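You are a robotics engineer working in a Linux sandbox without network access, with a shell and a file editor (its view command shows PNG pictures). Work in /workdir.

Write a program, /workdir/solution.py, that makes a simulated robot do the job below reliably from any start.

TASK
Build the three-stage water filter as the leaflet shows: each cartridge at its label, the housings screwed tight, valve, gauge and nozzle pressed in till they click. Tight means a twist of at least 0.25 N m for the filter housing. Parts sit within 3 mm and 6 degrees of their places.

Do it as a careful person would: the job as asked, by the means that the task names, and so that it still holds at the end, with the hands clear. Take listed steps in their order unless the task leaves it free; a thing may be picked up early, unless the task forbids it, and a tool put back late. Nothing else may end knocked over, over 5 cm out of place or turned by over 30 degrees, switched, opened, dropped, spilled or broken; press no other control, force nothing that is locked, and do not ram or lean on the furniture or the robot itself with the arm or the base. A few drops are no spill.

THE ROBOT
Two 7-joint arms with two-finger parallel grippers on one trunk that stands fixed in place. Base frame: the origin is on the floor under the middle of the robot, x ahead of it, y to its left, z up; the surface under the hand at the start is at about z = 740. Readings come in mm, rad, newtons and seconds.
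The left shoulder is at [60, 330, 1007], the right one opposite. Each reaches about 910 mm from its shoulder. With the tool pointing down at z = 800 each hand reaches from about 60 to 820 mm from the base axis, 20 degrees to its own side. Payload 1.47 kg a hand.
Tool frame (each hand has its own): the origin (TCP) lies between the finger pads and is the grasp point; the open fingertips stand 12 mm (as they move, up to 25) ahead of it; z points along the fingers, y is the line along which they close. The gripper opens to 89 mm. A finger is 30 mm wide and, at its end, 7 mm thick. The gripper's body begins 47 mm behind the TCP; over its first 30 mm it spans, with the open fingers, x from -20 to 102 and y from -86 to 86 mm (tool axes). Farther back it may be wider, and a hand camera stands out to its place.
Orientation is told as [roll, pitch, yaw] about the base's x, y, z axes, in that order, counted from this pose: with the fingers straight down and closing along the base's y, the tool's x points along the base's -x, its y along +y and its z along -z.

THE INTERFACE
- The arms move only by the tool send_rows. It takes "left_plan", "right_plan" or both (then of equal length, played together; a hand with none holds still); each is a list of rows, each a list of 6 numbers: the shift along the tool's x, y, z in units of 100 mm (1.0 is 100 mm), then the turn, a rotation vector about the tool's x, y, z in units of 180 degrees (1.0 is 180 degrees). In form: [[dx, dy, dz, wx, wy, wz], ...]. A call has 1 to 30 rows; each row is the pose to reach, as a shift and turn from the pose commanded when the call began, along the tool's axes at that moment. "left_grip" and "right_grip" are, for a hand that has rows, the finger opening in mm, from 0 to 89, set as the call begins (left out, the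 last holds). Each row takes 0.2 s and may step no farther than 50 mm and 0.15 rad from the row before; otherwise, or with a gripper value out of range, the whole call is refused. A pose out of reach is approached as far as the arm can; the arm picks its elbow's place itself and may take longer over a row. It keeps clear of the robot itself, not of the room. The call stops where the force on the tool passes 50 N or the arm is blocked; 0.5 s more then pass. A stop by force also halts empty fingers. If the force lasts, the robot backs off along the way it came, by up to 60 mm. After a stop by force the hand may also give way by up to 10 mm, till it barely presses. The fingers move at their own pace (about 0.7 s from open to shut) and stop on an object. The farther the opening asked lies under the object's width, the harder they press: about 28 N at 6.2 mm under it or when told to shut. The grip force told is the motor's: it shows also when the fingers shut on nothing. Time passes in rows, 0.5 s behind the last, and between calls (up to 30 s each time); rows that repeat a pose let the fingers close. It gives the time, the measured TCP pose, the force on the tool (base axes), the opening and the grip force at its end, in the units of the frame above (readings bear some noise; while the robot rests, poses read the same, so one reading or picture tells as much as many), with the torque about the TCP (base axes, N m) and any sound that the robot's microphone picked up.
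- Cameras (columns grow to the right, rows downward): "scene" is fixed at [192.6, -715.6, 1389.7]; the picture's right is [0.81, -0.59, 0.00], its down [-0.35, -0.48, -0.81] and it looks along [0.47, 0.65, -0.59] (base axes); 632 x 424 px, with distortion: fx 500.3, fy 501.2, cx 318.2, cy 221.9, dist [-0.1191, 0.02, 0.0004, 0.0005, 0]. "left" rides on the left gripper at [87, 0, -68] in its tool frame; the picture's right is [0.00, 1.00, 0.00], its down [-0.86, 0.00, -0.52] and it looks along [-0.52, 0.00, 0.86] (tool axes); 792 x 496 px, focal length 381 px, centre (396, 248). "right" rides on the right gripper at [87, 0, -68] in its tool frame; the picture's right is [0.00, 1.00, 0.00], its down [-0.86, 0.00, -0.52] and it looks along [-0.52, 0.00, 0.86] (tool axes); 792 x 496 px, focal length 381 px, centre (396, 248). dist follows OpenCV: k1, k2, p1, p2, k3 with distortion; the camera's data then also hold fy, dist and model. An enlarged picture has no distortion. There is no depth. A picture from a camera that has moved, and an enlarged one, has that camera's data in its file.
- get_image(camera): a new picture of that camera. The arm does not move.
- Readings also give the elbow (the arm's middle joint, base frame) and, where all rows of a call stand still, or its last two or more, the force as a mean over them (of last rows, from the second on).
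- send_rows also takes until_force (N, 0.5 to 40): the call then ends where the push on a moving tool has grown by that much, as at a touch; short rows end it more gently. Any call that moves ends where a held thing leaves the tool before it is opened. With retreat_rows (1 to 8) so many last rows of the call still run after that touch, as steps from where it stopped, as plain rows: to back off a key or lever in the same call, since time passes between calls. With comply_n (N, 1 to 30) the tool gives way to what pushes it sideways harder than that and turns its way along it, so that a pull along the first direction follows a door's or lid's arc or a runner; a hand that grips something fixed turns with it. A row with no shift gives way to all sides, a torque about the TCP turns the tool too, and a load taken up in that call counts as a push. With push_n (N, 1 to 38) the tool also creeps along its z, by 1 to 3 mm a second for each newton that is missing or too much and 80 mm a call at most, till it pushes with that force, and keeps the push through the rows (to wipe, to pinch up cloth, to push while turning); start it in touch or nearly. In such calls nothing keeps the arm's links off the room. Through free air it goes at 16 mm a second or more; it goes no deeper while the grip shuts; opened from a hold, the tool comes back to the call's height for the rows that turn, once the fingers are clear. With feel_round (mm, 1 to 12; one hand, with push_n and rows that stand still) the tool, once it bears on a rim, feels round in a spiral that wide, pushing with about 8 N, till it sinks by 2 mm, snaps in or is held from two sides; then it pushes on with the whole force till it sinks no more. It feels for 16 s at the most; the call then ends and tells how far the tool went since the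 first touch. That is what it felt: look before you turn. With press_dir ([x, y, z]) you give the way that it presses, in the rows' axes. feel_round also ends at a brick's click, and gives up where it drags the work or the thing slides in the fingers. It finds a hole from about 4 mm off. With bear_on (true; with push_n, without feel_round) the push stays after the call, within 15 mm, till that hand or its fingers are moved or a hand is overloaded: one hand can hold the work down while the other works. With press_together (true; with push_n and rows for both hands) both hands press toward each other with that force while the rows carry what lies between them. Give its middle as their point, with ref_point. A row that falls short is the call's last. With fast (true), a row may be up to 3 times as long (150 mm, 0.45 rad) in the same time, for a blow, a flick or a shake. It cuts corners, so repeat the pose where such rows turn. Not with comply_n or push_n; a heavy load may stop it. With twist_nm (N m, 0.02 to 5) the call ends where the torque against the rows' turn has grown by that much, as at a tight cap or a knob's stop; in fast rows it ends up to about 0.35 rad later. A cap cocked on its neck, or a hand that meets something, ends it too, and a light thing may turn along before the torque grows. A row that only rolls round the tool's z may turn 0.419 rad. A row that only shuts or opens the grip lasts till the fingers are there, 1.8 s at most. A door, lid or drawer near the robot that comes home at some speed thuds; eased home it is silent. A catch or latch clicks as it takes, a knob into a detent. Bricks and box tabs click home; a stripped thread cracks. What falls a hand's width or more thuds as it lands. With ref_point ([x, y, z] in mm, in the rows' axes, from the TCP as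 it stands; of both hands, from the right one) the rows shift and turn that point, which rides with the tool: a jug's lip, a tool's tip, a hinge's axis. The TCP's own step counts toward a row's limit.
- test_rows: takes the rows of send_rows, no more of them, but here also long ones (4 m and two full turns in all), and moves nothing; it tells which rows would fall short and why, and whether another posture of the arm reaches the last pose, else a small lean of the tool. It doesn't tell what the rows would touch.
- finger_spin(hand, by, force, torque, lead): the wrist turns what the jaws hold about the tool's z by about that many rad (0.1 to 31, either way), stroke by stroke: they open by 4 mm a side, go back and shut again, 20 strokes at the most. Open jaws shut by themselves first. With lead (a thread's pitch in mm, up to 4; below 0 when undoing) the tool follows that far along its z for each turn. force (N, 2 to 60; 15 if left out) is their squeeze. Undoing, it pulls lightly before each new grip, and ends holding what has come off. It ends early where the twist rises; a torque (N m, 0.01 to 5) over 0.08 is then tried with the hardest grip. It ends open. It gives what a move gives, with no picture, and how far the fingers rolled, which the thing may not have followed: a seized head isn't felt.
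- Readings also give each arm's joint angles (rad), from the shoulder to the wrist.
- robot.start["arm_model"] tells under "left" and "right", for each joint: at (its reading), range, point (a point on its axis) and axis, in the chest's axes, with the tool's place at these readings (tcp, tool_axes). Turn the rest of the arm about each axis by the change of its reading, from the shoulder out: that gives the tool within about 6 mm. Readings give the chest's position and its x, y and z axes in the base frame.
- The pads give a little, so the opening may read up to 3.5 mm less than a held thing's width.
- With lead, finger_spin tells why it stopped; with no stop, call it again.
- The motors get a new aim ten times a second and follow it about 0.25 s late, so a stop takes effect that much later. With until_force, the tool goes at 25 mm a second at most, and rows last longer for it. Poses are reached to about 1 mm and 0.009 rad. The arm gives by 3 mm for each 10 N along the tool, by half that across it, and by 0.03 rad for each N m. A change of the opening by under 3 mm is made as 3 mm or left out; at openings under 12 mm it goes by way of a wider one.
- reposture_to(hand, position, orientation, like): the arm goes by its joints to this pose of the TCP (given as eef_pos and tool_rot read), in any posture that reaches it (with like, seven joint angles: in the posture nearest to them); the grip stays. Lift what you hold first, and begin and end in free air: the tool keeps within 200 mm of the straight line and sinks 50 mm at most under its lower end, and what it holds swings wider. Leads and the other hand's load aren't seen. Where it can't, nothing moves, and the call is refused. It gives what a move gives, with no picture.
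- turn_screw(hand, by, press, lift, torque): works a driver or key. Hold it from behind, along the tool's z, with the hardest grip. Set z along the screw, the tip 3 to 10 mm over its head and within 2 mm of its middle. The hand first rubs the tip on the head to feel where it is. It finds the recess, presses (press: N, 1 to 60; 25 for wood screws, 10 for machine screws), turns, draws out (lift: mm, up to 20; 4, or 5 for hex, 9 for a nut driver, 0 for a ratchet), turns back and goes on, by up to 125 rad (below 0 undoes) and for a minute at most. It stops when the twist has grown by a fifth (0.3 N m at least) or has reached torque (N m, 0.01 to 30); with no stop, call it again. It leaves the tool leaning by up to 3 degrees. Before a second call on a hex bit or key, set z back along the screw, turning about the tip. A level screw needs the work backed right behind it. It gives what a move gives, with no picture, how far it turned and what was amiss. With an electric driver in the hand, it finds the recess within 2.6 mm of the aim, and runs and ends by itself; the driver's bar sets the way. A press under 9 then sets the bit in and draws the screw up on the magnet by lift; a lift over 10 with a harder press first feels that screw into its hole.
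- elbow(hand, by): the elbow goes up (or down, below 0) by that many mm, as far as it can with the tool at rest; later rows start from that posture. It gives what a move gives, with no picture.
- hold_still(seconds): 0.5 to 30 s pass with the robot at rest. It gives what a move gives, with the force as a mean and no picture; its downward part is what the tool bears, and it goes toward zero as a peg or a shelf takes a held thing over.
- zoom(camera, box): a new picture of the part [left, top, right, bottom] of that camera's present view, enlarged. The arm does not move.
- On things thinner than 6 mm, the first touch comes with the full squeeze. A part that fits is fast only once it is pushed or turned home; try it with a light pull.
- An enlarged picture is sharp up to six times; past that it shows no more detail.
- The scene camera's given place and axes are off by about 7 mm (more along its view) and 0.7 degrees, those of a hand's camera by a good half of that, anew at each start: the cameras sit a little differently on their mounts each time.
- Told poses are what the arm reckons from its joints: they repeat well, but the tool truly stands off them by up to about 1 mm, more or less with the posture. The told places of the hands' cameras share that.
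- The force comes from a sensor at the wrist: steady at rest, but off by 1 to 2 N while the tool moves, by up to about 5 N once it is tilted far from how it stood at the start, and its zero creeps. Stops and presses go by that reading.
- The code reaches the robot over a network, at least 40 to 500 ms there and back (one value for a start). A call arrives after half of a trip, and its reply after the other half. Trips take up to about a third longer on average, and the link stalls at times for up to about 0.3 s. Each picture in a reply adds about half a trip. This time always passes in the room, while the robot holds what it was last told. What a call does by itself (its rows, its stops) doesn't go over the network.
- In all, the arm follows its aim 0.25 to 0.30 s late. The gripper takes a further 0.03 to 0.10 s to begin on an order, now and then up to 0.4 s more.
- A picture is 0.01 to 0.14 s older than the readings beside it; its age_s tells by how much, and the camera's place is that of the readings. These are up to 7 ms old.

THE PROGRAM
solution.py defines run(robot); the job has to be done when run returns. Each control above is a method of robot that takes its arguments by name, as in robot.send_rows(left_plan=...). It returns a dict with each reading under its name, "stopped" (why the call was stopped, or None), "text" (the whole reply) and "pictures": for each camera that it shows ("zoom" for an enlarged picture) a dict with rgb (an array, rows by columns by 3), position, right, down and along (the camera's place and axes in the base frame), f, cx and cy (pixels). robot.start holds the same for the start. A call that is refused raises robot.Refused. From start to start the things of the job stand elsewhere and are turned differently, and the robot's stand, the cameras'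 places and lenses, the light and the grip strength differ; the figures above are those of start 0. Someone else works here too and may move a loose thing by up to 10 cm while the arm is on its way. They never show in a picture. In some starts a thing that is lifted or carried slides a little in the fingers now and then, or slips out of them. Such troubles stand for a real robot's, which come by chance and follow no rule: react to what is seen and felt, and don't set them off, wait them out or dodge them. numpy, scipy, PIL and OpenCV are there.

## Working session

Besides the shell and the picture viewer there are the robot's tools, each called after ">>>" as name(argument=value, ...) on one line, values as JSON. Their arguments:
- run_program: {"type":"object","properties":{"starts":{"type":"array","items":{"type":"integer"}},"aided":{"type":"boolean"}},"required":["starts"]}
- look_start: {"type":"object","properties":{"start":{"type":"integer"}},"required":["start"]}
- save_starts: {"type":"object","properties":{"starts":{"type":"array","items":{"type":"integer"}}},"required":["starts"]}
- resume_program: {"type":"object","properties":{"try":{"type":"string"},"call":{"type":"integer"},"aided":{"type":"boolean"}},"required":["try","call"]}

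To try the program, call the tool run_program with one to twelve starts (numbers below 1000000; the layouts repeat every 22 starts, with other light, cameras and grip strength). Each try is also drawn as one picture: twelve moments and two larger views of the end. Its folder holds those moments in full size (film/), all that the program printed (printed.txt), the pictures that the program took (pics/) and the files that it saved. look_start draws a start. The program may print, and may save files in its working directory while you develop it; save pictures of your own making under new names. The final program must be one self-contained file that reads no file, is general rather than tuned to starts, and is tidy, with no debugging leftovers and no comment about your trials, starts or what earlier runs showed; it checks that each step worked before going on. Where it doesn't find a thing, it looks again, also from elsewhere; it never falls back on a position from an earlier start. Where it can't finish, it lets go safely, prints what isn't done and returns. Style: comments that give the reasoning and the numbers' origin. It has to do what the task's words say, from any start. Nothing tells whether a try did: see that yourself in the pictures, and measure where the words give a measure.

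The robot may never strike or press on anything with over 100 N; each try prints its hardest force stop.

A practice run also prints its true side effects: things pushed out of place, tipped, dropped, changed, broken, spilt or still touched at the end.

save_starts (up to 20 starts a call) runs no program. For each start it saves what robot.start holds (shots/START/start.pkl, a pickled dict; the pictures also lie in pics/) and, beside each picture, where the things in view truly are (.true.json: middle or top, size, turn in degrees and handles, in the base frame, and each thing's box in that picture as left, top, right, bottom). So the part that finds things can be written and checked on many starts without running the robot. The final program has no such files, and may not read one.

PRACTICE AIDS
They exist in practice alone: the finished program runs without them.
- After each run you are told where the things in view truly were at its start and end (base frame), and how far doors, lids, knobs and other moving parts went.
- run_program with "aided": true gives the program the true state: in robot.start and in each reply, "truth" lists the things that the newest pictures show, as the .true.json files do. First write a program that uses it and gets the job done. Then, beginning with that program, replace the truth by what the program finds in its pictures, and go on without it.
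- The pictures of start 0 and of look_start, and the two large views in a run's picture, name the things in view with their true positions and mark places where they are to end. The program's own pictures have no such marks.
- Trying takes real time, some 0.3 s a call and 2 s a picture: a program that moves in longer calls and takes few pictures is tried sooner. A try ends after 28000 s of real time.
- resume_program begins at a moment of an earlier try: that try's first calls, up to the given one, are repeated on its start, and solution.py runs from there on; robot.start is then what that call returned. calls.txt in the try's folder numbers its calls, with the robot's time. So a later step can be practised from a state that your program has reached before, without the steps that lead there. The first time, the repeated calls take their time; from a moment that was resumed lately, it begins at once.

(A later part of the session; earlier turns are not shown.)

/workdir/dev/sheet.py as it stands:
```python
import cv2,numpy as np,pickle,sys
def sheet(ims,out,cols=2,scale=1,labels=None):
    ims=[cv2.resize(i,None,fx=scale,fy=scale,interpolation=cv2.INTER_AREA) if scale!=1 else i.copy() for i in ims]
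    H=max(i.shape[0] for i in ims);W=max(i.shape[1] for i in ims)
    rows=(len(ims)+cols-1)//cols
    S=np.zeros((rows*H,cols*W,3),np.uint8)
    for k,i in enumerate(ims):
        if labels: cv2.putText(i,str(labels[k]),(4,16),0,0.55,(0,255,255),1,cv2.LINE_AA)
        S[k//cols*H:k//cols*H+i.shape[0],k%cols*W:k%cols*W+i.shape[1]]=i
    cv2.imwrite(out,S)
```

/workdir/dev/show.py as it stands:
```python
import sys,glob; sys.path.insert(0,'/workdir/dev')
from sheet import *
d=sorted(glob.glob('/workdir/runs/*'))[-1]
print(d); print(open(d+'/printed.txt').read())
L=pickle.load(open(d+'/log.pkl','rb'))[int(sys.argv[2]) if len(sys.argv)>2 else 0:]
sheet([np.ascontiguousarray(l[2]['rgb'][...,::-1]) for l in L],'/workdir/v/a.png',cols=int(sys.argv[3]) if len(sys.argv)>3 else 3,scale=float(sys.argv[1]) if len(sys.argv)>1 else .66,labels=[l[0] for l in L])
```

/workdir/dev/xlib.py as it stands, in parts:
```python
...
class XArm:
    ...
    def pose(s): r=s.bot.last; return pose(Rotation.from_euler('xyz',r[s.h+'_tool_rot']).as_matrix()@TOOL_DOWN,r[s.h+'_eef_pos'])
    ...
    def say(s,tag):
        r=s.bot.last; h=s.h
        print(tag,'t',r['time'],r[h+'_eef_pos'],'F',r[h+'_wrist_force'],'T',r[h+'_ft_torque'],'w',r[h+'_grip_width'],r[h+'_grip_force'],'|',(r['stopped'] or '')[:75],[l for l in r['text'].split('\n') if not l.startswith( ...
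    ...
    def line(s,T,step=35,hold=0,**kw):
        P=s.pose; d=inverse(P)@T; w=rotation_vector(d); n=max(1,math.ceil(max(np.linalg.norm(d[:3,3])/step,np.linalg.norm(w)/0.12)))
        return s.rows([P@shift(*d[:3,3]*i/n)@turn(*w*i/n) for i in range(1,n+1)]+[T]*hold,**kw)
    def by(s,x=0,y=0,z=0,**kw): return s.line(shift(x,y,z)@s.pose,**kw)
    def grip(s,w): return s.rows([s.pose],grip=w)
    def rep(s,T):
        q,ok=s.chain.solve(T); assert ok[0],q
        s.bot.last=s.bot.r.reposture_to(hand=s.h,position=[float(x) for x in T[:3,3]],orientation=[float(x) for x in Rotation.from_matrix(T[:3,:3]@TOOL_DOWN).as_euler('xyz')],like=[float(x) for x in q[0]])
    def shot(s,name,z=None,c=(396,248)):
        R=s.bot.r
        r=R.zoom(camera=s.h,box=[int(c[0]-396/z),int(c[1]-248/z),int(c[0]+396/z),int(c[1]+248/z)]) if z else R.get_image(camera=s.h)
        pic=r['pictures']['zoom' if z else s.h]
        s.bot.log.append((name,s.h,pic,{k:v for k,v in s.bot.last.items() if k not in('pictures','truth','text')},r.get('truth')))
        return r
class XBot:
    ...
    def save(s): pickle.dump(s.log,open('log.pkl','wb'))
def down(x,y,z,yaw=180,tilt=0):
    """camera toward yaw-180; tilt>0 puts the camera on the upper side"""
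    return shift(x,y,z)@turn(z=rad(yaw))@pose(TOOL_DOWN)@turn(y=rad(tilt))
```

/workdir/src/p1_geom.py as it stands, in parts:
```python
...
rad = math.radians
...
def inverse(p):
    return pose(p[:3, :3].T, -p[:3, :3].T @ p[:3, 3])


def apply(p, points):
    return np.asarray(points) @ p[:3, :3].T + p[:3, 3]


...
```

>>> run_program(starts=[0], aided=true)

```text
start 0: the program ran to its end; ended at 94 s after 65 calls; force stops 0; side effects: none; picture: runs/013_start0/film.png
truly, at the start (base frame, mm): seal ring middle [507.0, -322.0, 760.0], turned -82.0 degrees; core tube middle [540.0, -414.0, 790.0], turned -103.0 degrees; sediment cartridge middle [763.0, 261.0, 776.0], turned -169.0 degrees; seal ring middle [596.0, -309.0, 760.0], turned -82.0 degrees; core tube middle [588.0, -425.0, 790.0], turned -103.0 degrees; carbon cartridge middle [810.0, 196.0, 776.0], turned -28.0 degrees; seal ring middle [685.0, -296.0, 760.0], turned -82.0 degrees; core tube middle [637.0, -436.0, 790.0], turned -103.0 degrees; resin cartridge middle [635.0, 271.0, 776.0], turned -55.0 degrees; filter housing middle [549.0, 388.0, 767.0], turned 31.0 degrees; filter housing middle [526.0, 243.0, 787.0], turned -114.0 degrees; filter housing middle [735.0, 376.0, 767.0], turned 156.0 degrees; inlet valve middle [786.0, 50.0, 748.0], turned 143.0 degrees; pressure gauge middle [884.0, -150.0, 762.0], turned -117.0 degrees; outlet nozzle middle [886.0, -254.0, 747.0], turned -96.0 degrees; seal holder middle [596.0, -309.0, 750.0], turned -82.0 degrees
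truly, at the end (base frame, mm): seal ring middle [511.0, -337.0, 761.0], turned -85.0 degrees; core tube middle [540.0, -414.0, 790.0], turned -103.0 degrees; sediment cartridge middle [763.0, 261.0, 776.0], turned -169.0 degrees; seal ring middle [400.0, -200.0, 742.0], turned -82.0 degrees; core tube middle [588.0, -425.0, 790.0], turned -103.0 degrees; carbon cartridge middle [810.0, 196.0, 776.0], turned -28.0 degrees; seal ring middle [689.0, -287.0, 758.0], turned -80.0 degrees; core tube middle [637.0, -436.0, 790.0], turned -103.0 degrees; resin cartridge middle [635.0, 271.0, 776.0], turned -55.0 degrees; filter housing middle [549.0, 388.0, 767.0], turned 31.0 degrees; filter housing middle [526.0, 243.0, 787.0], turned -114.0 degrees; filter housing middle [735.0, 376.0, 767.0], turned 156.0 degrees; inlet valve middle [786.0, 50.0, 748.0], turned 143.0 degrees; pressure gauge middle [884.0, -150.0, 762.0], turned -117.0 degrees; outlet nozzle middle [886.0, -254.0, 747.0], turned -96.0 degrees; seal holder middle [600.0, -317.0, 750.0], turned -80.0 degrees
   t 23.2 51.4 0.0 [0.3, 0.1, -0.1]
     [([685.0, -290.0, 760.0], 16), ([596.0, -310.0, 750.0], 0)]
lift t 25.6 [684.4, -296.3, 790.9] F [0.1, 0.2, -0.4] T [-0.04, 0.03, 0.0] w 51.4 0.1 |  
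   t 27.1 51.4 0.1 [0.3, 0.4, -0.2]
     [([685.0, -290.0, 760.0], 16), ([596.0, -310.0, 750.0], 0)]
lift t 29.0 [684.5, -296.1, 851.5] F [0.2, 0.2, 0.2] T [-0.04, 0.01, -0.01] w 51.4 0.0 |  
     [([685.0, -290.0, 760.0], 16), ([596.0, -310.0, 750.0], 0)]
grip t 35.5 [595.6, -308.9, 777.7] F [0.2, 0.2, 0.4] T [-0.02, 0.03, 0.0] w 56.0 27.7 |  
   t 37.0 56.0 27.9 [0.1, 0.4, 0.3]
   t 38.5 56.0 28.3 [0.3, 0.0, 0.3]
   t 40.0 56.0 27.5 [0.3, 0.3, 0.2]
   t 41.5 56.0 28.3 [0.2, 0.3, 0.3]
     [([596.0, -309.0, 760.0], 0), ([596.0, -310.0, 750.0], 0)]
lift t 44.1 [597.5, -308.8, 785.1] F [-0.5, 0.1, 1.1] T [-0.04, 0.03, -0.01] w 30.4 2.2 | stopped in row 4 (right hand): the held thing left the tool; the commanded  
   t 45.6 30.4 1.4 [-0.1, 0.3, 0.0]
   t 47.1 30.4 1.8 [0.0, 0.3, 0.0]
     [([598.0, -309.0, 763.0], 0), ([597.0, -309.0, 750.0], 0)]
lift t 49.7 [597.9, -308.5, 795.7] F [0.3, 0.3, -0.5] T [-0.06, 0.04, -0.01] w 30.4 2.1 |  
   t 51.2 30.4 1.7 [0.1, 0.2, -0.4]
     [([598.0, -309.0, 773.0], 0), ([597.0, -309.0, 750.0], 0)]
lift t 53.0 [597.2, -308.6, 855.0] F [0.2, 0.5, -0.9] T [-0.08, 0.03, -0.01] w 30.4 1.9 |  
     [([599.0, -309.0, 833.0], 0), ([597.0, -309.0, 750.0], 0)]
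     [([400.0, -200.0, 742.0], 0), ([597.0, -309.0, 750.0], 0)]
post t 67.4 [595.6, -309.0, 774.6] F [-0.1, 0.2, 0.3] T [-0.07, -0.01, -0.01] w 50.8 27.9 |  
grip t 76.6 [507.4, -322.2, 778.1] F [0.2, 0.1, 2.1] T [0.0, 0.07, 0.01] w 56.0 27.9 |  
   t 78.1 56.0 27.8 [0.1, 0.2, 2.3]
   t 79.6 56.0 27.8 [0.5, 0.4, 2.2]
   t 81.2 56.0 28.2 [0.1, 0.0, 2.1]
   t 82.7 56.0 27.7 [0.5, 0.3, 2.1]
     [([508.0, -322.0, 760.0], 0), ([597.0, -309.0, 750.0], 0)]
lift t 85.2 [509.0, -319.6, 789.2] F [-1.0, 3.3, 7.4] T [0.06, 0.17, 0.02] w 17.8 4.2 | stopped in row 4 (right hand): the held thing left the tool; the commanded  
   t 86.7 0.0 20.3 [-0.2, 1.0, 5.1]
   t 88.2 0.0 20.6 [-0.1, 0.5, 5.0]
     [([511.0, -337.0, 761.0], 4), ([600.0, -317.0, 750.0], 0)]
lift t 90.6 [509.2, -322.0, 795.6] F [0.3, 0.4, -0.4] T [-0.06, 0.03, -0.01] w 0.0 20.2 |  
   t 92.1 0.0 20.3 [0.4, 0.4, -0.5]
     [([511.0, -337.0, 761.0], 5), ([600.0, -317.0, 750.0], 0)]
lift t 93.9 [508.9, -322.3, 855.3] F [0.2, 0.5, -0.5] T [-0.07, 0.02, -0.01] w 0.0 20.3 |  
     [([511.0, -337.0, 761.0], 5), ([600.0, -317.0, 750.0], 0)]
```

```bash
cd /workdir && python3 dev/show.py 0.45 0 4 | cut -c1-170 | head -28
```

```text
/workdir/runs/013_start0
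grip t 12.1 [684.5, -296.1, 777.5] F [0.6, -0.1, 0.3] T [-0.01, 0.08, -0.01] w 56.0 13.9 |  
   t 13.6 56.0 13.9 [0.1, 0.0, 0.2]
   t 15.1 56.0 13.8 [0.2, 0.3, 0.3]
   t 16.6 56.0 13.4 [0.1, 0.2, 0.3]
   t 18.1 56.0 13.7 [0.1, 0.2, 0.4]
     [([685.0, -297.0, 761.0], 2), ([596.0, -309.0, 750.0], 0)]
lift t 20.2 [684.7, -296.1, 781.2] F [0.2, 0.1, 0.1] T [-0.02, 0.03, -0.01] w 52.1 2.7 | stopped in row 4 (right hand): the held thing left the tool; the commanded  
   t 21.7 55.3 9.8 [0.1, 0.1, 0.0]
   t 23.2 51.4 0.0 [0.3, 0.1, -0.1]
     [([685.0, -290.0, 760.0], 16), ([596.0, -310.0, 750.0], 0)]
lift t 25.6 [684.4, -296.3, 790.9] F [0.1, 0.2, -0.4] T [-0.04, 0.03, 0.0] w 51.4 0.1 |  
   t 27.1 51.4 0.1 [0.3, 0.4, -0.2]
     [([685.0, -290.0, 760.0], 16), ([596.0, -310.0, 750.0], 0)]
lift t 29.0 [684.5, -296.1, 851.5] F [0.2, 0.2, 0.2] T [-0.04, 0.01, -0.01] w 51.4 0.0 |  
     [([685.0, -290.0, 760.0], 16), ([596.0, -310.0, 750.0], 0)]
grip t 35.5 [595.6, -308.9, 777.7] F [0.2, 0.2, 0.4] T [-0.02, 0.03, 0.0] w 56.0 27.7 |  
   t 37.0 56.0 27.9 [0.1, 0.4, 0.3]
   t 38.5 56.0 28.3 [0.3, 0.0, 0.3]
   t 40.0 56.0 27.5 [0.3, 0.3, 0.2]
   t 41.5 56.0 28.3 [0.2, 0.3, 0.3]
     [([596.0, -309.0, 760.0], 0), ([596.0, -310.0, 750.0], 0)]
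lift t 44.1 [597.5, -308.8, 785.1] F [-0.5, 0.1, 1.1] T [-0.04, 0.03, -0.01] w 30.4 2.2 | stopped in row 4 (right hand): the held thing left the tool; the commanded  
   t 45.6 30.4 1.4 [-0.1, 0.3, 0.0]
   t 47.1 30.4 1.8 [0.0, 0.3, 0.0]
     [([598.0, -309.0, 763.0], 0), ([597.0, -309.0, 750.0], 0)]
lift t 49.7 [597.9, -308.5, 795.7] F [0.3, 0.3, -0.5] T [-0.06, 0.04, -0.01] w 30.4 2.1 |  
   t 51.2 30.4 1.7 [0.1, 0.2, -0.4]
```

View /workdir/v/a.png

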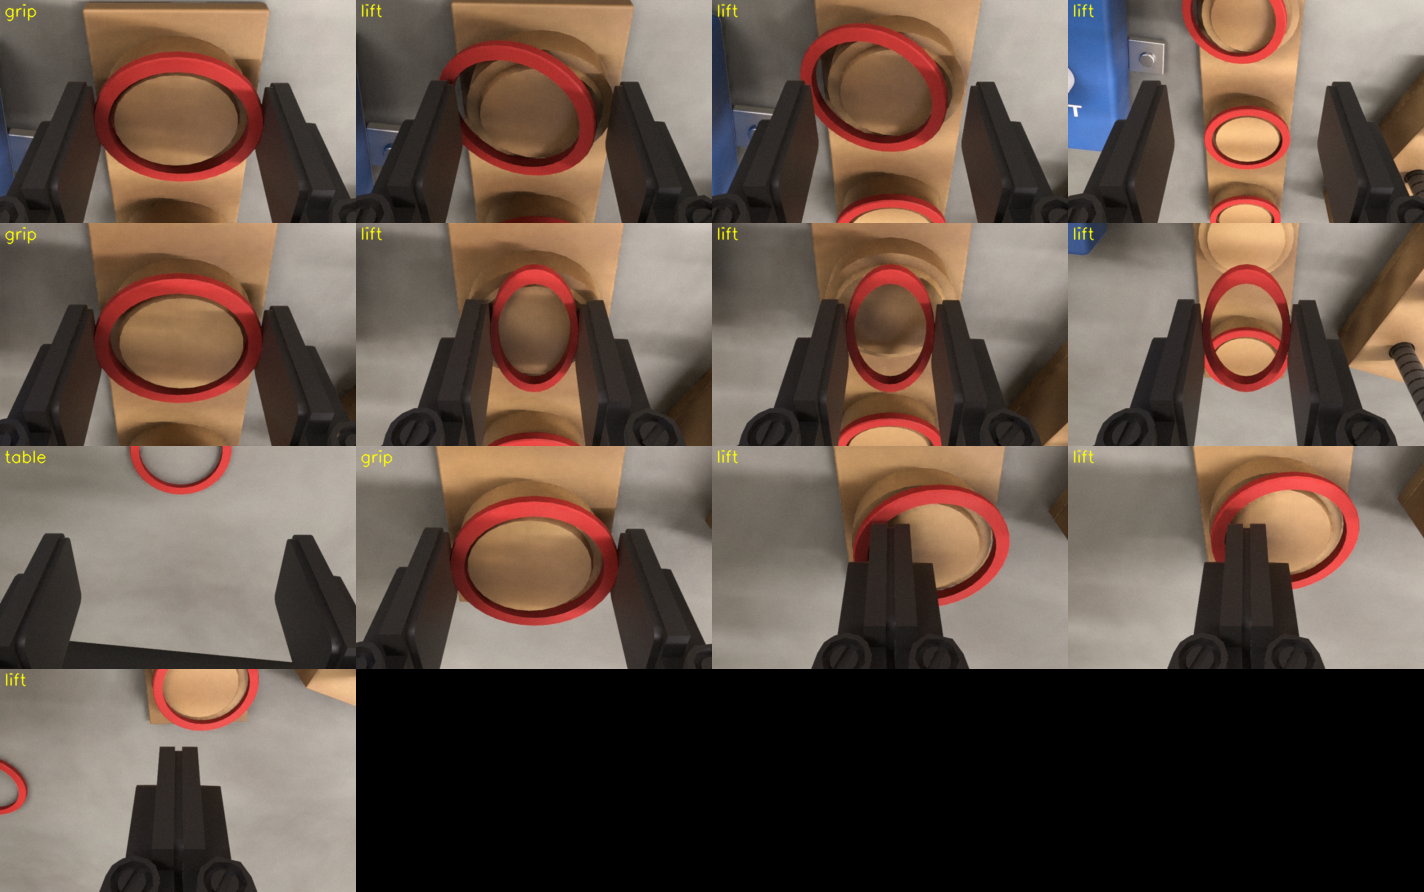

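```bash
cd /workdir && cat > dev/e4.py <<'EOF'
def tipof(w): return 12+math.sqrt(55**2-(35.5-(89-w)/2)**2)-42
def run(robot):
    b=XBot(robot); R=b.R; L=b.L
    def ring(p):
        r=robot.get_image(camera='right')['truth']
        t=min((t for t in r if 'ring' in t['name']),key=lambda t:np.linalg.norm(np.array(t['centre'])[:2]-p[:2]))
        h=[t for t in r if 'holder' in t['name']]
        return np.array(t['centre']),t['tilt'],h
    L.rep(down(300,450,1100))
    R.rep(down(596,-309,900,188)); h=ring(np.zeros(2))[2][0]
    V=[(30,777.5,1),(36,777.5,1),(44,777,1),(30,776,1),(36,776,2),(24,777.5,1),(36,777.5,4),(30,777.5,4),(40,777.5,2),(33,775,2),(33,779,2),(30,777.5,8)]
    V=V[int(robot.start['right_eef_pos'][0])%3:]+V
    for k,(w,z,step) in enumerate(V[:12]):
        a=rad(h['yaw']); post=np.array(h['centre'][:2])+(k%3-1)*90*np.array([-math.sin(a),math.cos(a)])
        R.line(down(*post,850,188),grip=68)
        c,t,hh=ring(post); h=hh[0] if hh else h
        if abs(c[2]-760)>.5 or t%180>1: print(k,'skip',c,t); continue
        x,y=c[:2]
        R.line(down(x,y,800,188),step=25); R.line(down(x,y,z,188),step=8,hold=1); R.grip(w); w0=b.last['right_grip_width']
        top=761.5+tipof(w)
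        R.line(down(x,y,top,188),step=step); s1=(b.last['right_eef_pos'][2],b.last['right_grip_width'],b.last['right_wrist_force'][2])
        R.line(down(x,y,top,188),step=1,hold=2)
        R.by(z=12,step=3); R.by(z=60); R.by(x=-80); R.by(x=80)
        c,t,hh=ring(post); h=hh[0] if hh else h; rel=apply(inverse(R.pose),c); held=c[2]>800
        out=f'{k} w{w} z{z} step{step} w0 {w0} stop {s1} held {held} rel {rel.round(1)} margin {tipof(w)-rel[2]-2:.1f} tilt {t} w {b.last["right_grip_width"]} F {b.last["right_grip_force"]}'
        if held:
            a=rad(h['yaw']); post=np.array(h['centre'][:2])+(k%3-1)*90*np.array([-math.sin(a),math.cos(a)])
            d=(R.pose[:3,3]-c)[:2]
            R.line(down(*(post+d),800,188),step=25); R.line(down(*(post+d),762+tipof(w),188),step=5,hold=1); R.grip(64); R.by(z=60)
            c,t,hh=ring(post); out+=f' -> {(c-np.r_[post,760]).round(1)} {t}'
        print(out)
EOF
cat src/p1_geom.py src/p3_kin.py dev/xlib.py dev/e4.py > solution.py
```

```text
(no output)
```

>>> run_program(starts=[0,22,44], aided=true)

```text
start 0: the program ran to its end; ended at 178 s after 127 calls; force stops 2, the hardest at 50 N; side effects: none; picture: runs/014_start0/film.png
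truly, at the start (base frame, mm): seal ring middle [507.0, -322.0, 760.0], turned -82.0 degrees; core tube middle [540.0, -414.0, 790.0], turned -103.0 degrees; sediment cartridge middle [763.0, 261.0, 776.0], turned -169.0 degrees; seal ring middle [596.0, -309.0, 760.0], turned -82.0 degrees; core tube middle [588.0, -425.0, 790.0], turned -103.0 degrees; carbon cartridge middle [810.0, 196.0, 776.0], turned -28.0 degrees; seal ring middle [685.0, -296.0, 760.0], turned -82.0 degrees; core tube middle [637.0, -436.0, 790.0], turned -103.0 degrees; resin cartridge middle [635.0, 271.0, 776.0], turned -55.0 degrees; filter housing middle [549.0, 388.0, 767.0], turned 31.0 degrees; filter housing middle [526.0, 243.0, 787.0], turned -114.0 degrees; filter housing middle [735.0, 376.0, 767.0], turned 156.0 degrees; inlet valve middle [786.0, 50.0, 748.0], turned 143.0 degrees; pressure gauge middle [884.0, -150.0, 762.0], turned -117.0 degrees; outlet nozzle middle [886.0, -254.0, 747.0], turned -96.0 degrees; seal holder middle [596.0, -309.0, 750.0], turned -82.0 degrees
truly, at the end (base frame, mm): seal ring middle [512.0, -321.0, 761.0], turned -84.0 degrees; core tube middle [540.0, -414.0, 790.0], turned -103.0 degrees; sediment cartridge middle [763.0, 261.0, 776.0], turned -169.0 degrees; seal ring middle [605.0, -312.0, 760.0], turned -67.0 degrees; core tube middle [588.0, -425.0, 790.0], turned -103.0 degrees; carbon cartridge middle [810.0, 196.0, 776.0], turned -28.0 degrees; seal ring middle [696.0, -316.0, 756.0], turned -62.0 degrees; core tube middle [637.0, -436.0, 790.0], turned -103.0 degrees; resin cartridge middle [635.0, 271.0, 776.0], turned -55.0 degrees; filter housing middle [549.0, 388.0, 767.0], turned 31.0 degrees; filter housing middle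 [526.0, 243.0, 787.0], turned -114.0 degrees; filter housing middle [735.0, 376.0, 767.0], turned 156.0 degrees; inlet valve middle [786.0, 50.0, 748.0], turned 143.0 degrees; outlet nozzle middle [886.0, -254.0, 747.0], turned -96.0 degrees; seal holder middle [604.0, -313.0, 750.0], turned -81.0 degrees; tube block middle [588.0, -425.0, 755.0], turned -103.0 degrees
0 w30 z777.5 step1 w0 56.0 stop (785.3, 30.8, 1.7) held True rel [-1.3  0.7 23. ] margin -0.3 tilt 1 w 30.8 F 2.1 -> [0.9 0.1 0. ] 0
1 w36 z777.5 step1 w0 56.0 stop (785.0, 36.4, 1.5) held False rel [-0.5  0.3 97.1] margin -74.8 tilt 0 w 35.7 F 0.1
2 w44 z777 step1 w0 56.0 stop (781.3, 44.4, 0.0) held False rel [-0.4 -0.4 97.5] margin -76.1 tilt 0 w 43.8 F 0.1
3 w30 z776 step1 w0 56.0 stop (785.9, 27.6, 6.1) held False rel [-2.1 -1.1 99.6] margin -76.9 tilt 0 w 28.3 F 0.1
4 w36 z776 step2 w0 56.0 stop (785.0, 36.4, 2.4) held False rel [ 1.  -0.2 97.4] margin -75.1 tilt 0 w 35.7 F 0.1
5 w24 z777.5 step1 w0 56.0 stop (789.2, 22.4, 1.4) held False rel [ 2.8  9.9 98.1] margin -75.2 tilt 16 w 22.8 F 0.1
6 w36 z777.5 step4 w0 56.0 stop (788.9, 36.4, 0.4) held False rel [-0.4  0.4 96.4] margin -74.1 tilt 6 w 36.0 F 0.0
7 w30 z777.5 step4 w0 55.3 stop (785.9, 29.7, -0.4) held True rel [ 1.5  0.7 23. ] margin -0.3 tilt 1 w 28.0 F 3.5 -> [0. 0. 0.] 0
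8 skip [ 696. -311.  758.] 27
9 skip [ 512. -322.  761.] 8
10 w33 z779 step2 w0 55.3 stop (785.2, 33.9, 0.6) held False rel [ 1.7 -0.3 98.2] margin -75.7 tilt 0 w 32.9 F 0.1
11 skip [ 696. -316.  756.] 32

start 22: the program ran to its end; ended at 126 s after 107 calls; force stops 1, the hardest at 50 N; side effects: none; picture: runs/014_start22/film.png
truly, at the start (base frame, mm): seal ring middle [507.0, -322.0, 760.0], turned -82.0 degrees; core tube middle [540.0, -414.0, 790.0], turned -103.0 degrees; sediment cartridge middle [763.0, 261.0, 776.0], turned -169.0 degrees; seal ring middle [596.0, -309.0, 760.0], turned -82.0 degrees; core tube middle [588.0, -425.0, 790.0], turned -103.0 degrees; carbon cartridge middle [810.0, 196.0, 776.0], turned -28.0 degrees; seal ring middle [685.0, -296.0, 760.0], turned -82.0 degrees; core tube middle [637.0, -436.0, 790.0], turned -103.0 degrees; resin cartridge middle [635.0, 271.0, 776.0], turned -55.0 degrees; filter housing middle [549.0, 388.0, 767.0], turned 31.0 degrees; filter housing middle [526.0, 243.0, 787.0], turned -114.0 degrees; filter housing middle [735.0, 376.0, 767.0], turned 156.0 degrees; inlet valve middle [786.0, 50.0, 748.0], turned 143.0 degrees; pressure gauge middle [884.0, -150.0, 762.0], turned -117.0 degrees; outlet nozzle middle [886.0, -254.0, 747.0], turned -96.0 degrees; seal holder middle [596.0, -309.0, 750.0], turned -82.0 degrees
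truly, at the end (base frame, mm): seal ring middle [511.0, -320.0, 761.0], turned -73.0 degrees; core tube middle [540.0, -414.0, 790.0], turned -103.0 degrees; sediment cartridge middle [763.0, 261.0, 776.0], turned -169.0 degrees; seal ring middle [599.0, -307.0, 760.0], turned -77.0 degrees; core tube middle [588.0, -425.0, 790.0], turned -103.0 degrees; carbon cartridge middle [810.0, 196.0, 776.0], turned -28.0 degrees; seal ring middle [686.0, -300.0, 761.0], turned -95.0 degrees; core tube middle [637.0, -436.0, 790.0], turned -103.0 degrees; resin cartridge middle [635.0, 271.0, 776.0], turned -55.0 degrees; filter housing middle [549.0, 388.0, 767.0], turned 31.0 degrees; filter housing middle [526.0, 243.0, 787.0], turned -114.0 degrees; filter housing middle [735.0, 376.0, 767.0], turned 156.0 degrees; inlet valve middle [786.0, 50.0, 748.0], turned 143.0 degrees; pressure gauge middle [884.0, -150.0, 762.0], turned -117.0 degrees; outlet nozzle middle [886.0, -254.0, 747.0], turned -96.0 degrees; seal holder middle [599.0, -308.0, 750.0], turned -81.0 degrees
0 w44 z777 step1 w0 55.9 stop (781.3, 51.5, 0.0) held False rel [ 1.5 -1.3 94. ] margin -72.5 tilt 5 w 42.8 F 0.1
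1 w30 z776 step1 w0 55.9 stop (786.1, 30.8, 0.5) held True rel [-0.2  0.3 23.6] margin -0.9 tilt 0 w 30.8 F 1.5 -> [0. 0. 0.] 0
2 w36 z776 step2 w0 55.9 stop (790.2, 35.6, -0.2) held False rel [-0.4 -0.8 97.1] margin -74.8 tilt 0 w 35.6 F 0.1
3 skip [ 509. -320.  761.] 3
4 w36 z777.5 step4 w0 55.9 stop (786.0, 32.4, 1.0) held False rel [ 1.4 -0.7 97.6] margin -75.3 tilt 0 w 35.6 F 0.1
5 w30 z777.5 step4 w0 55.7 stop (790.2, 29.7, 0.7) held False rel [-4.6  3.7 97.3] margin -74.6 tilt 7 w 29.7 F 0.0
6 skip [ 510. -321.  761.] 3
7 w33 z775 step2 w0 55.9 stop (785.8, 34.0, 6.3) held False rel [-1.5 -1.1 98. ] margin -75.5 tilt 0 w 32.4 F 0.1
8 skip [ 685. -299.  761.] 10
9 skip [ 510. -320.  761.] 3
10 w30 z777.5 step1 w0 55.9 stop (786.4, 30.4, 0.0) held True rel [-1.2  0.4 23.1] margin -0.4 tilt 0 w 30.4 F 2.4 -> [0. 1. 0.] 0
11 skip [ 686. -300.  761.] 11

start 44: the program ran to its end; ended at 199 s after 132 calls; force stops 1, the hardest at 50 N; side effects: none; picture: runs/014_start44/film.png
truly, at the start (base frame, mm): seal ring middle [507.0, -322.0, 760.0], turned -82.0 degrees; core tube middle [540.0, -414.0, 790.0], turned -103.0 degrees; sediment cartridge middle [763.0, 261.0, 776.0], turned -169.0 degrees; seal ring middle [596.0, -309.0, 760.0], turned -82.0 degrees; core tube middle [588.0, -425.0, 790.0], turned -103.0 degrees; carbon cartridge middle [810.0, 196.0, 776.0], turned -28.0 degrees; seal ring middle [685.0, -296.0, 760.0], turned -82.0 degrees; core tube middle [637.0, -436.0, 790.0], turned -103.0 degrees; resin cartridge middle [635.0, 271.0, 776.0], turned -55.0 degrees; filter housing middle [549.0, 388.0, 767.0], turned 31.0 degrees; filter housing middle [526.0, 243.0, 787.0], turned -114.0 degrees; filter housing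 middle [735.0, 376.0, 767.0], turned 156.0 degrees; inlet valve middle [786.0, 50.0, 748.0], turned 143.0 degrees; pressure gauge middle [884.0, -150.0, 762.0], turned -117.0 degrees; outlet nozzle middle [886.0, -254.0, 747.0], turned -96.0 degrees; seal holder middle [596.0, -309.0, 750.0], turned -82.0 degrees
truly, at the end (base frame, mm): seal ring middle [512.0, -322.0, 761.0], turned -78.0 degrees; core tube middle [540.0, -414.0, 790.0], turned -103.0 degrees; sediment cartridge middle [763.0, 261.0, 776.0], turned -169.0 degrees; seal ring middle [601.0, -312.0, 760.0], turned -79.0 degrees; core tube middle [588.0, -425.0, 790.0], turned -103.0 degrees; carbon cartridge middle [810.0, 196.0, 776.0], turned -28.0 degrees; seal ring middle [691.0, -295.0, 761.0], turned -82.0 degrees; core tube middle [637.0, -436.0, 790.0], turned -103.0 degrees; resin cartridge middle [635.0, 271.0, 776.0], turned -55.0 degrees; filter housing middle [549.0, 388.0, 767.0], turned 31.0 degrees; filter housing middle [526.0, 243.0, 787.0], turned -114.0 degrees; filter housing middle [735.0, 376.0, 767.0], turned 156.0 degrees; inlet valve middle [786.0, 50.0, 748.0], turned 143.0 degrees; outlet nozzle middle [886.0, -254.0, 747.0], turned -96.0 degrees; seal holder middle [599.0, -305.0, 750.0], turned -82.0 degrees; tube block middle [588.0, -425.0, 755.0], turned -103.0 degrees
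0 w36 z777.5 step1 w0 56.1 stop (785.5, 36.4, 1.7) held False rel [-0.5 -0.5 97.1] margin -74.8 tilt 0 w 35.7 F 0.0
1 w44 z777 step1 w0 56.1 stop (780.7, 43.9, 2.1) held False rel [ 0.9 -0.2 96.6] margin -75.2 tilt 0 w 43.5 F 0.1
2 w30 z776 step1 w0 56.1 stop (785.0, 30.3, 1.2) held True rel [ 2.4 -0.3 22.1] margin 0.6 tilt 0 w 30.3 F 2.0 -> [-0.1  0.5  0. ] 0
3 w36 z776 step2 w0 56.1 stop (784.7, 34.3, 0.2) held False rel [ 1.  -1.5 97.8] margin -75.5 tilt 0 w 34.3 F 0.0
4 w24 z777.5 step1 w0 56.1 stop (786.6, 26.9, -0.4) held True rel [-0.7 -0.4 22.4] margin 0.5 tilt 0 w 26.9 F 8.3 -> [1. 1. 0.] 0
5 w36 z777.5 step4 w0 56.1 stop (785.6, 34.3, -0.1) held False rel [ 1.3 -1.1 98.7] margin -76.4 tilt 0 w 35.7 F 0.0
6 skip [ 513. -322.  761.] 4
7 w40 z777.5 step2 w0 56.1 stop (785.2, 41.1, 0.2) held False rel [ 1.   6.8 98. ] margin -76.1 tilt 13 w 40.1 F 0.1
8 w33 z775 step2 w0 56.1 stop (784.8, 33.7, 0.1) held True rel [-0.2 -1.1 21.8] margin 0.7 tilt 0 w 33.7 F 0.8 -> [-0.1  0.5  0. ] 0
9 skip [ 515. -324.  761.] 8
10 skip [ 604. -315.  760.] 13
11 w30 z777.5 step1 w0 56.1 stop (788.8, 29.9, 11.5) held False rel [ 4.1  1.6 87.6] margin -64.9 tilt 7 w 29.6 F 0.0
```

```bash
cd /workdir && grep -n "50 N\|force on the tool passed" runs/014_start0/calls.txt | head -5; head -c 1200 runs/014_start0/calls.txt; cat > dev/e4.py <<'EOF'
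def tipof(w): return 12+math.sqrt(55**2-(35.5-(89-w)/2)**2)-42
def run(robot):
    b=XBot(robot); R=b.R; L=b.L
    old=R.rows
    def rows(*a,**k):
        r=old(*a,**k)
        if r['stopped'] and 'left the tool' not in r['stopped']: R.say('!!')
        return r
    R.rows=rows
    def ring(p):
        r=robot.get_image(camera='right')['truth']
        t=min((t for t in r if 'ring' in t['name']),key=lambda t:np.linalg.norm(np.array(t['centre'])[:2]-p[:2]))
        h=[t for t in r if 'holder' in t['name']]
        return np.array(t['centre']),t['tilt'],h
    L.rep(down(300,450,1100))
    R.rep(down(596,-309,900,188)); h=ring(np.zeros(2))[2][0]
    V=[(24,775,50),(24,772,50),(26,775,20),(20,775,50),(26,773,50),(24,777,50),(24,774,30),(22,773,50),(28,774,50)]
    V=V[int(robot.start['right_eef_pos'][0])%9:]+V
    for k,(w,z,step) in enumerate(V[:9]):
        a=rad(h['yaw']); post=np.array(h['centre'][:2])+(k%3-1)*90*np.array([-math.sin(a),math.cos(a)])
        R.line(down(*post,850,188),grip=68)
        c,t,hh=ring(post); h=hh[0] if hh else h
        if abs(c[2]-760)>.5 or t%180>1: print(k,'skip'); continue
        x,y=c[:2]
        R.line(down(x,y,800,188),step=25); R.line(down(x,y,z,188),step=8,hold=1); R.grip(w); w0=b.last['right_grip_width']
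        R.line(down(x,y,z+49,188),step=step); s1=(b.last['right_eef_pos'][2],b.last['right_grip_width'],b.last['right_grip_force'])
        R.line(down(x,y,860,188)); R.by(x=-80); R.by(x=80)
        c,t,hh=ring(post); h=hh[0] if hh else h; rel=apply(inverse(R.pose),c); held=c[2]>800
        out=f'{k} w{w} z{z} step{step} stop {s1} held {held} rel {rel.round(1)} tilt {t} w {b.last["right_grip_width"]} F {b.last["right_grip_force"]}'
        if held:
            a=rad(h['yaw']); post=np.array(h['centre'][:2])+(k%3-1)*90*np.array([-math.sin(a),math.cos(a)])
            d=(R.pose[:3,3]-c)[:2]
            R.line(down(*(post+d),800,188),step=25); R.line(down(*(post+d),762+tipof(w),188),step=5,hold=1); R.grip(64); R.by(z=60)
            c,t,hh=ring(post); out+=f' -> {(c-np.r_[post,760]).round(1)} {t}'
        print(out)
EOF
cat src/p1_geom.py src/p3_kin.py dev/xlib.py dev/e4.py > solution.py
```

```text
1 3.4 s reposture_to
2 7.1 s reposture_to
3 7.4 s get_image
4 9.0 s send_rows
5 9.4 s get_image
6 11.0 s send_rows
7 12.7 s send_rows
8 13.9 s send_rows
9 16.1 s send_rows
10 17.6 s send_rows
11 19.4 s send_rows
12 20.7 s send_rows
13 22.2 s send_rows
14 23.7 s send_rows
15 24.0 s get_image
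16 25.6 s send_rows
17 27.3 s send_rows
18 28.6 s send_rows
19 29.8 s send_rows
20 30.1 s get_image
21 31.8 s send_rows
22 32.1 s get_image
23 33.6 s send_rows
24 35.2 s send_rows
25 36.5 s send_rows
26 38.7 s send_rows
27 40.1 s send_rows
28 42.0 s send_rows
29 43.4 s send_rows
30 45.0 s send_rows
31 46.5 s send_rows
32 46.8 s get_image
33 48.4 s send_rows
34 48.7 s get_image
35 50.4 s send_rows
36 52.1 s send_rows
37 53.3 s send_rows
38 54.9 s send_rows
39 57.0 s send_rows
40 58.9 s send_rows
41 60.1 s send_rows
42 61.6 s send_rows
43 63.1 s send_rows
44 63.4 s get_image
45 65.7 s send_rows
46 66.0 s get_image
47 67.5 s send_rows
48 69.4 s send_rows
49 70.7 s send_rows
50 72.5 s send_rows
51 73.4 s send_rows
52 75.0 s send_rows
53 76.3 s send_rows
54 78.0 s send_rows
55 79.4 s send_rows
56 79.7 s get_image
57 81.4 s send_rows
58 81.7 s get_image
59 83.1 s send_rows
60 85.0 s send_rows
61 86.5 
```

>>> run_program(starts=[0,22], aided=true)

```text
start 0: the program ran to its end; ended at 48 s after 37 calls; force stops 0; side effects: none; picture: runs/015_start0/film.png
truly, at the start (base frame, mm): seal ring middle [507.0, -322.0, 760.0], turned -82.0 degrees; core tube middle [540.0, -414.0, 790.0], turned -103.0 degrees; sediment cartridge middle [763.0, 261.0, 776.0], turned -169.0 degrees; seal ring middle [596.0, -309.0, 760.0], turned -82.0 degrees; core tube middle [588.0, -425.0, 790.0], turned -103.0 degrees; carbon cartridge middle [810.0, 196.0, 776.0], turned -28.0 degrees; seal ring middle [685.0, -296.0, 760.0], turned -82.0 degrees; core tube middle [637.0, -436.0, 790.0], turned -103.0 degrees; resin cartridge middle [635.0, 271.0, 776.0], turned -55.0 degrees; filter housing middle [549.0, 388.0, 767.0], turned 31.0 degrees; filter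 housing middle [526.0, 243.0, 787.0], turned -114.0 degrees; filter housing middle [735.0, 376.0, 767.0], turned 156.0 degrees; inlet valve middle [786.0, 50.0, 748.0], turned 143.0 degrees; pressure gauge middle [884.0, -150.0, 762.0], turned -117.0 degrees; outlet nozzle middle [886.0, -254.0, 747.0], turned -96.0 degrees; seal holder middle [596.0, -309.0, 750.0], turned -82.0 degrees
truly, at the end (base frame, mm): seal ring middle [531.0, -356.0, 774.0], turned -164.0 degrees; core tube middle [540.0, -414.0, 790.0], turned -103.0 degrees; sediment cartridge middle [763.0, 261.0, 776.0], turned -169.0 degrees; seal ring middle [595.0, -321.0, 761.0], turned -87.0 degrees; core tube middle [588.0, -425.0, 790.0], turned -103.0 degrees; carbon cartridge middle [810.0, 196.0, 776.0], turned -28.0 degrees; seal ring middle [682.0, -311.0, 760.0], turned -78.0 degrees; core tube middle [637.0, -436.0, 790.0], turned -103.0 degrees; resin cartridge middle [635.0, 271.0, 776.0], turned -55.0 degrees; filter housing middle [549.0, 388.0, 767.0], turned 31.0 degrees; filter housing middle [526.0, 243.0, 787.0], turned -114.0 degrees; filter housing middle [735.0, 376.0, 767.0], turned 156.0 degrees; inlet valve middle [786.0, 50.0, 748.0], turned 143.0 degrees; outlet nozzle middle [886.0, -254.0, 747.0], turned -96.0 degrees; seal holder middle [594.0, -317.0, 750.0], turned -80.0 degrees; tube block middle [588.0, -425.0, 755.0], turned -103.0 degrees
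0 w24 z774 step30 stop (823.1, 23.4, 0.1) held False rel [ 0.5  4.4 99. ] tilt 9 w 23.4 F 0.1
1 w22 z773 step50 stop (821.7, 52.5, 27.6) held False rel [-0.2  8.6 66. ] tilt 6 w 22.0 F 0.1
2 skip
3 skip
4 skip
5 skip
6 skip
7 skip
8 skip

start 22: the program ran to its end; ended at 49 s after 45 calls; force stops 0; side effects: none; picture: runs/015_start22/film.png
truly, at the start (base frame, mm): seal ring middle [507.0, -322.0, 760.0], turned -82.0 degrees; core tube middle [540.0, -414.0, 790.0], turned -103.0 degrees; sediment cartridge middle [763.0, 261.0, 776.0], turned -169.0 degrees; seal ring middle [596.0, -309.0, 760.0], turned -82.0 degrees; core tube middle [588.0, -425.0, 790.0], turned -103.0 degrees; carbon cartridge middle [810.0, 196.0, 776.0], turned -28.0 degrees; seal ring middle [685.0, -296.0, 760.0], turned -82.0 degrees; core tube middle [637.0, -436.0, 790.0], turned -103.0 degrees; resin cartridge middle [635.0, 271.0, 776.0], turned -55.0 degrees; filter housing middle [549.0, 388.0, 767.0], turned 31.0 degrees; filter housing middle [526.0, 243.0, 787.0], turned -114.0 degrees; filter housing middle [735.0, 376.0, 767.0], turned 156.0 degrees; inlet valve middle [786.0, 50.0, 748.0], turned 143.0 degrees; pressure gauge middle [884.0, -150.0, 762.0], turned -117.0 degrees; outlet nozzle middle [886.0, -254.0, 747.0], turned -96.0 degrees; seal holder middle [596.0, -309.0, 750.0], turned -82.0 degrees
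truly, at the end (base frame, mm): seal ring middle [521.0, -319.0, 761.0], turned -82.0 degrees; core tube middle [540.0, -414.0, 790.0], turned -103.0 degrees; sediment cartridge middle [763.0, 261.0, 776.0], turned -169.0 degrees; seal ring middle [611.0, -307.0, 762.0], turned -80.0 degrees; core tube middle [588.0, -425.0, 790.0], turned -103.0 degrees; carbon cartridge middle [810.0, 196.0, 776.0], turned -28.0 degrees; seal ring middle [737.0, -287.0, 742.0], turned -11.0 degrees; core tube middle [637.0, -436.0, 790.0], turned -103.0 degrees; resin cartridge middle [635.0, 271.0, 776.0], turned -55.0 degrees; filter housing middle [549.0, 388.0, 767.0], turned 31.0 degrees; filter housing middle [526.0, 243.0, 787.0], turned -114.0 degrees; filter housing middle [735.0, 376.0, 767.0], turned 156.0 degrees; inlet valve middle [786.0, 50.0, 748.0], turned 143.0 degrees; pressure gauge middle [884.0, -150.0, 762.0], turned -117.0 degrees; outlet nozzle middle [886.0, -254.0, 747.0], turned -96.0 degrees; seal holder middle [613.0, -307.0, 753.0], turned -83.0 degrees
0 w26 z775 step20 stop (824.4, 26.9, 0.1) held False rel [-0.9 -3.8 99.3] tilt 0 w 26.9 F 0.0
1 w20 z775 step50 stop (823.0, 46.7, 5.7) held False rel [-0.2 -0.5 67.5] tilt 0 w 20.0 F 0.0
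2 w26 z773 step50 stop (820.8, 50.8, 27.7) held False rel [ 51.8  -1.3 119. ] tilt 0 w 50.8 F 27.9
3 skip
4 skip
5 skip
6 skip
7 skip
8 skip
```

```bash
cd /workdir && sed -n 40,52p runs/013_start0/calls.txt; cat > dev/e4.py <<'EOF'
def tipof(w): return 12+math.sqrt(55**2-(35.5-(89-w)/2)**2)-42
def run(robot):
    b=XBot(robot); R=b.R; L=b.L
    def st(tag,p,pic=False):
        r=(R.shot(tag,2,(396,330)) if pic else robot.get_image(camera='right'))['truth']
        t=min((t for t in r if 'ring' in t['name']),key=lambda t:np.linalg.norm(np.array(t['centre'])[:2]-p[:2]))
        l=b.last; print(tag,l['right_eef_pos'],'F',l['right_wrist_force'],'w',l['right_grip_width'],l['right_grip_force'],t['centre'],t['tilt'],(l['stopped'] or '')[28:60]); return np.array(t['centre'])
    try:
        R.grip(68); R.line(down(400,-200,880,188)); c=st('above',np.array([400,-200]))
        x,y=c[:2]
        R.line(down(x,y,790,188)); R.line(down(x,y,763,188),step=8,hold=1)
        for w in (52,46): R.grip(w); st(f'table grip {w}',c,True)
        R.line(down(x,y,764.5,188),step=1); st('up',c)
        for w in (40,): R.grip(w); st(f'table grip {w}',c,True)
        R.line(down(x,y,765.7,188),step=1); st('up',c)
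        for w in (34,24): R.grip(w); st(f'table grip {w}',c,True)
        R.by(z=10,step=2); st('up',c,True)
        for w in (30,35,40,45,49,53):
            R.grip(w); st(f'air {w}',c); b.last=robot.hold_still(seconds=3); st('  later',c)
        R.grip(68); R.by(z=80)
        # on the holder: keep the ring against the peg while lifting
        R.line(down(507,-322,860,188)); c=st('above',np.array([507,-322])); x,y=c[:2]
        R.line(down(x,y,800,188),step=25); R.line(down(x,y,776,188),step=8,hold=1); R.grip(46); st('grip',c)
        R.line(down(x-3,y,776,188),step=1); st('side',c,True)
        for k in range(1,6):
            R.line(down(x-3-1.5*k,y,776+k,188),step=1); st('diag',c,k%2)
        R.grip(68); R.by(z=60)
    finally: b.save()
EOF
cat src/p1_geom.py src/p3_kin.py dev/xlib.py dev/e4.py > solution.py
```

```text
40 60.1 s send_rows
41 61.5 s send_rows
42 61.8 s zoom
43 64.3 s send_rows
44 66.2 s send_rows
45 67.4 s send_rows
46 68.7 s send_rows
47 70.2 s send_rows
48 71.6 s reposture_to
49 73.1 s send_rows
50 74.8 s send_rows
51 76.6 s send_rows
52 78.1 s hold_still
```

>>> resume_program(try="013_start0", call=47, aided=true)

```text
start 0: the program ran to its end; ended at 155 s after 67 calls; force stops 0; side effects: none; picture: runs/016_start0/film.png
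truly, at the start (base frame, mm): seal ring middle [507.0, -322.0, 760.0], turned -82.0 degrees; core tube middle [540.0, -414.0, 790.0], turned -103.0 degrees; sediment cartridge middle [763.0, 261.0, 776.0], turned -169.0 degrees; seal ring middle [596.0, -309.0, 760.0], turned -82.0 degrees; core tube middle [588.0, -425.0, 790.0], turned -103.0 degrees; carbon cartridge middle [810.0, 196.0, 776.0], turned -28.0 degrees; seal ring middle [685.0, -296.0, 760.0], turned -82.0 degrees; core tube middle [637.0, -436.0, 790.0], turned -103.0 degrees; resin cartridge middle [635.0, 271.0, 776.0], turned -55.0 degrees; filter housing middle [549.0, 388.0, 767.0], turned 31.0 degrees; filter housing middle [526.0, 243.0, 787.0], turned -114.0 degrees; filter housing middle [735.0, 376.0, 767.0], turned 156.0 degrees; inlet valve middle [786.0, 50.0, 748.0], turned 143.0 degrees; pressure gauge middle [884.0, -150.0, 762.0], turned -117.0 degrees; outlet nozzle middle [886.0, -254.0, 747.0], turned -96.0 degrees; seal holder middle [596.0, -309.0, 750.0], turned -82.0 degrees
truly, at the end (base frame, mm): seal ring middle [499.0, -323.0, 761.0], turned -79.0 degrees; core tube middle [540.0, -414.0, 790.0], turned -103.0 degrees; sediment cartridge middle [763.0, 261.0, 776.0], turned -169.0 degrees; seal ring middle [400.0, -197.0, 742.0], turned -82.0 degrees; core tube middle [588.0, -425.0, 790.0], turned -103.0 degrees; carbon cartridge middle [810.0, 196.0, 776.0], turned -28.0 degrees; seal ring middle [680.0, -284.0, 758.0], turned -81.0 degrees; core tube middle [637.0, -436.0, 790.0], turned -103.0 degrees; resin cartridge middle [635.0, 271.0, 776.0], turned -55.0 degrees; filter housing middle [549.0, 388.0, 767.0], turned 31.0 degrees; filter housing middle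 [526.0, 243.0, 787.0], turned -114.0 degrees; filter housing middle [735.0, 376.0, 767.0], turned 156.0 degrees; inlet valve middle [786.0, 50.0, 748.0], turned 143.0 degrees; pressure gauge middle [884.0, -150.0, 762.0], turned -117.0 degrees; outlet nozzle middle [886.0, -254.0, 747.0], turned -96.0 degrees; seal holder middle [591.0, -312.0, 750.0], turned -82.0 degrees
0 
table grip 52 [400.8, -200.1, 765.7] F [-0.7, 0.4, 5.2] w 52.1 1.0 [400.0, -200.0, 742.0] 0 
table grip 46 [401.2, -200.6, 766.5] F [-1.6, -1.6, 7.6] w 46.5 0.8 [400.0, -199.0, 742.0] 0 
up [401.1, -200.3, 766.4] F [-0.8, -2.7, 11.2] w 46.9 2.4 [400.0, -199.0, 742.0] 0 
table grip 40 [401.5, -200.0, 767.6] F [-0.8, -2.7, 13.4] w 39.9 3.4 [400.0, -197.0, 742.0] 0 
up [401.4, -199.7, 767.5] F [-0.5, -3.0, 16.3] w 40.2 4.8 [400.0, -197.0, 742.0] 0 
table grip 34 [401.2, -200.0, 768.2] F [-0.4, 0.1, 2.4] w 32.9 0.1 [400.0, -197.0, 742.0] 0 ): the held thing left the tool;
table grip 24 [401.3, -200.4, 768.6] F [-0.4, -0.7, 3.9] w 23.1 0.6 [400.0, -197.0, 742.0] 0 
up [401.2, -200.1, 776.4] F [0.3, 0.4, -0.4] w 22.8 0.1 [400.0, -197.0, 742.0] 0 
air 30 [401.3, -200.1, 777.5] F [0.4, 0.6, -0.5] w 30.1 0.1 [400.0, -197.0, 742.0] 0 
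  later [401.3, -200.1, 777.5] F [0.4, 0.8, -0.6] w 30.1 0.1 [400.0, -197.0, 742.0] 0 
air 35 [401.3, -200.1, 777.5] F [0.3, 0.4, -0.5] w 34.6 0.1 [400.0, -197.0, 742.0] 0 
  later [401.3, -200.1, 777.5] F [0.4, 0.4, -0.7] w 34.6 0.0 [400.0, -197.0, 742.0] 0 
air 40 [401.2, -200.1, 777.5] F [0.2, 0.6, -0.4] w 39.9 0.1 [400.0, -197.0, 742.0] 0 
  later [401.3, -200.1, 777.5] F [0.3, 0.5, -0.6] w 39.9 0.1 [400.0, -197.0, 742.0] 0 
air 45 [401.3, -200.1, 777.5] F [0.2, 0.8, -0.4] w 44.8 0.1 [400.0, -197.0, 742.0] 0 
  later [401.3, -200.1, 777.5] F [0.3, 0.5, -0.7] w 44.8 0.1 [400.0, -197.0, 742.0] 0 
air 49 [401.3, -200.1, 777.5] F [0.2, 0.5, -0.8] w 48.6 0.1 [400.0, -197.0, 742.0] 0 
  later [401.3, -200.1, 777.5] F [0.5, 0.8, -0.5] w 48.6 0.1 [400.0, -197.0, 742.0] 0 
air 53 [401.3, -200.1, 777.5] F [0.5, 0.6, -0.7] w 52.8 0.1 [400.0, -197.0, 742.0] 0 
  later [401.3, -200.1, 777.5] F [0.4, 0.7, -0.6] w 52.8 0.0 [400.0, -197.0, 742.0] 0 
above [507.9, -322.5, 859.0] F [0.6, 0.8, -0.4] w 67.9 0.1 [508.0, -322.0, 760.0] 0 
grip [508.3, -321.8, 776.0] F [0.3, 0.6, -0.2] w 56.0 25.3 [508.0, -322.0, 760.0] 0 
side [505.2, -322.3, 776.3] F [0.8, 0.8, -0.3] w 56.0 24.7 [505.0, -323.0, 760.0] 0 
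diag [502.9, -321.9, 777.0] F [0.6, 0.7, -0.4] w 54.9 21.4 [504.0, -322.0, 761.0] 0 
diag [502.8, -320.5, 780.0] F [0.7, 1.6, 1.8] w 52.8 12.8 [504.0, -321.0, 763.0] 6 ): the held thing left the tool;
diag [500.7, -321.6, 779.6] F [1.1, 1.2, 0.7] w 55.6 25.9 [503.0, -322.0, 762.0] 5 
diag [498.8, -322.2, 780.2] F [1.4, 0.8, 0.2] w 56.0 27.5 [501.0, -322.0, 762.0] 5 
diag [496.9, -322.6, 780.0] F [0.9, 0.7, 0.2] w 56.0 27.7 [499.0, -323.0, 762.0] 5
```

```bash
cd /workdir && python3 dev/show.py 0.45 0 4 | cut -c1-170 | head -3
```

```text
/workdir/runs/016_start0
above [400.2, -199.3, 880.2] F [0.3, 0.3, -0.3] w 67.9 0.1 [400.0, -200.0, 742.0] 0 
table grip 52 [400.8, -200.1, 765.7] F [-0.7, 0.4, 5.2] w 52.1 1.0 [400.0, -200.0, 742.0] 0 
```

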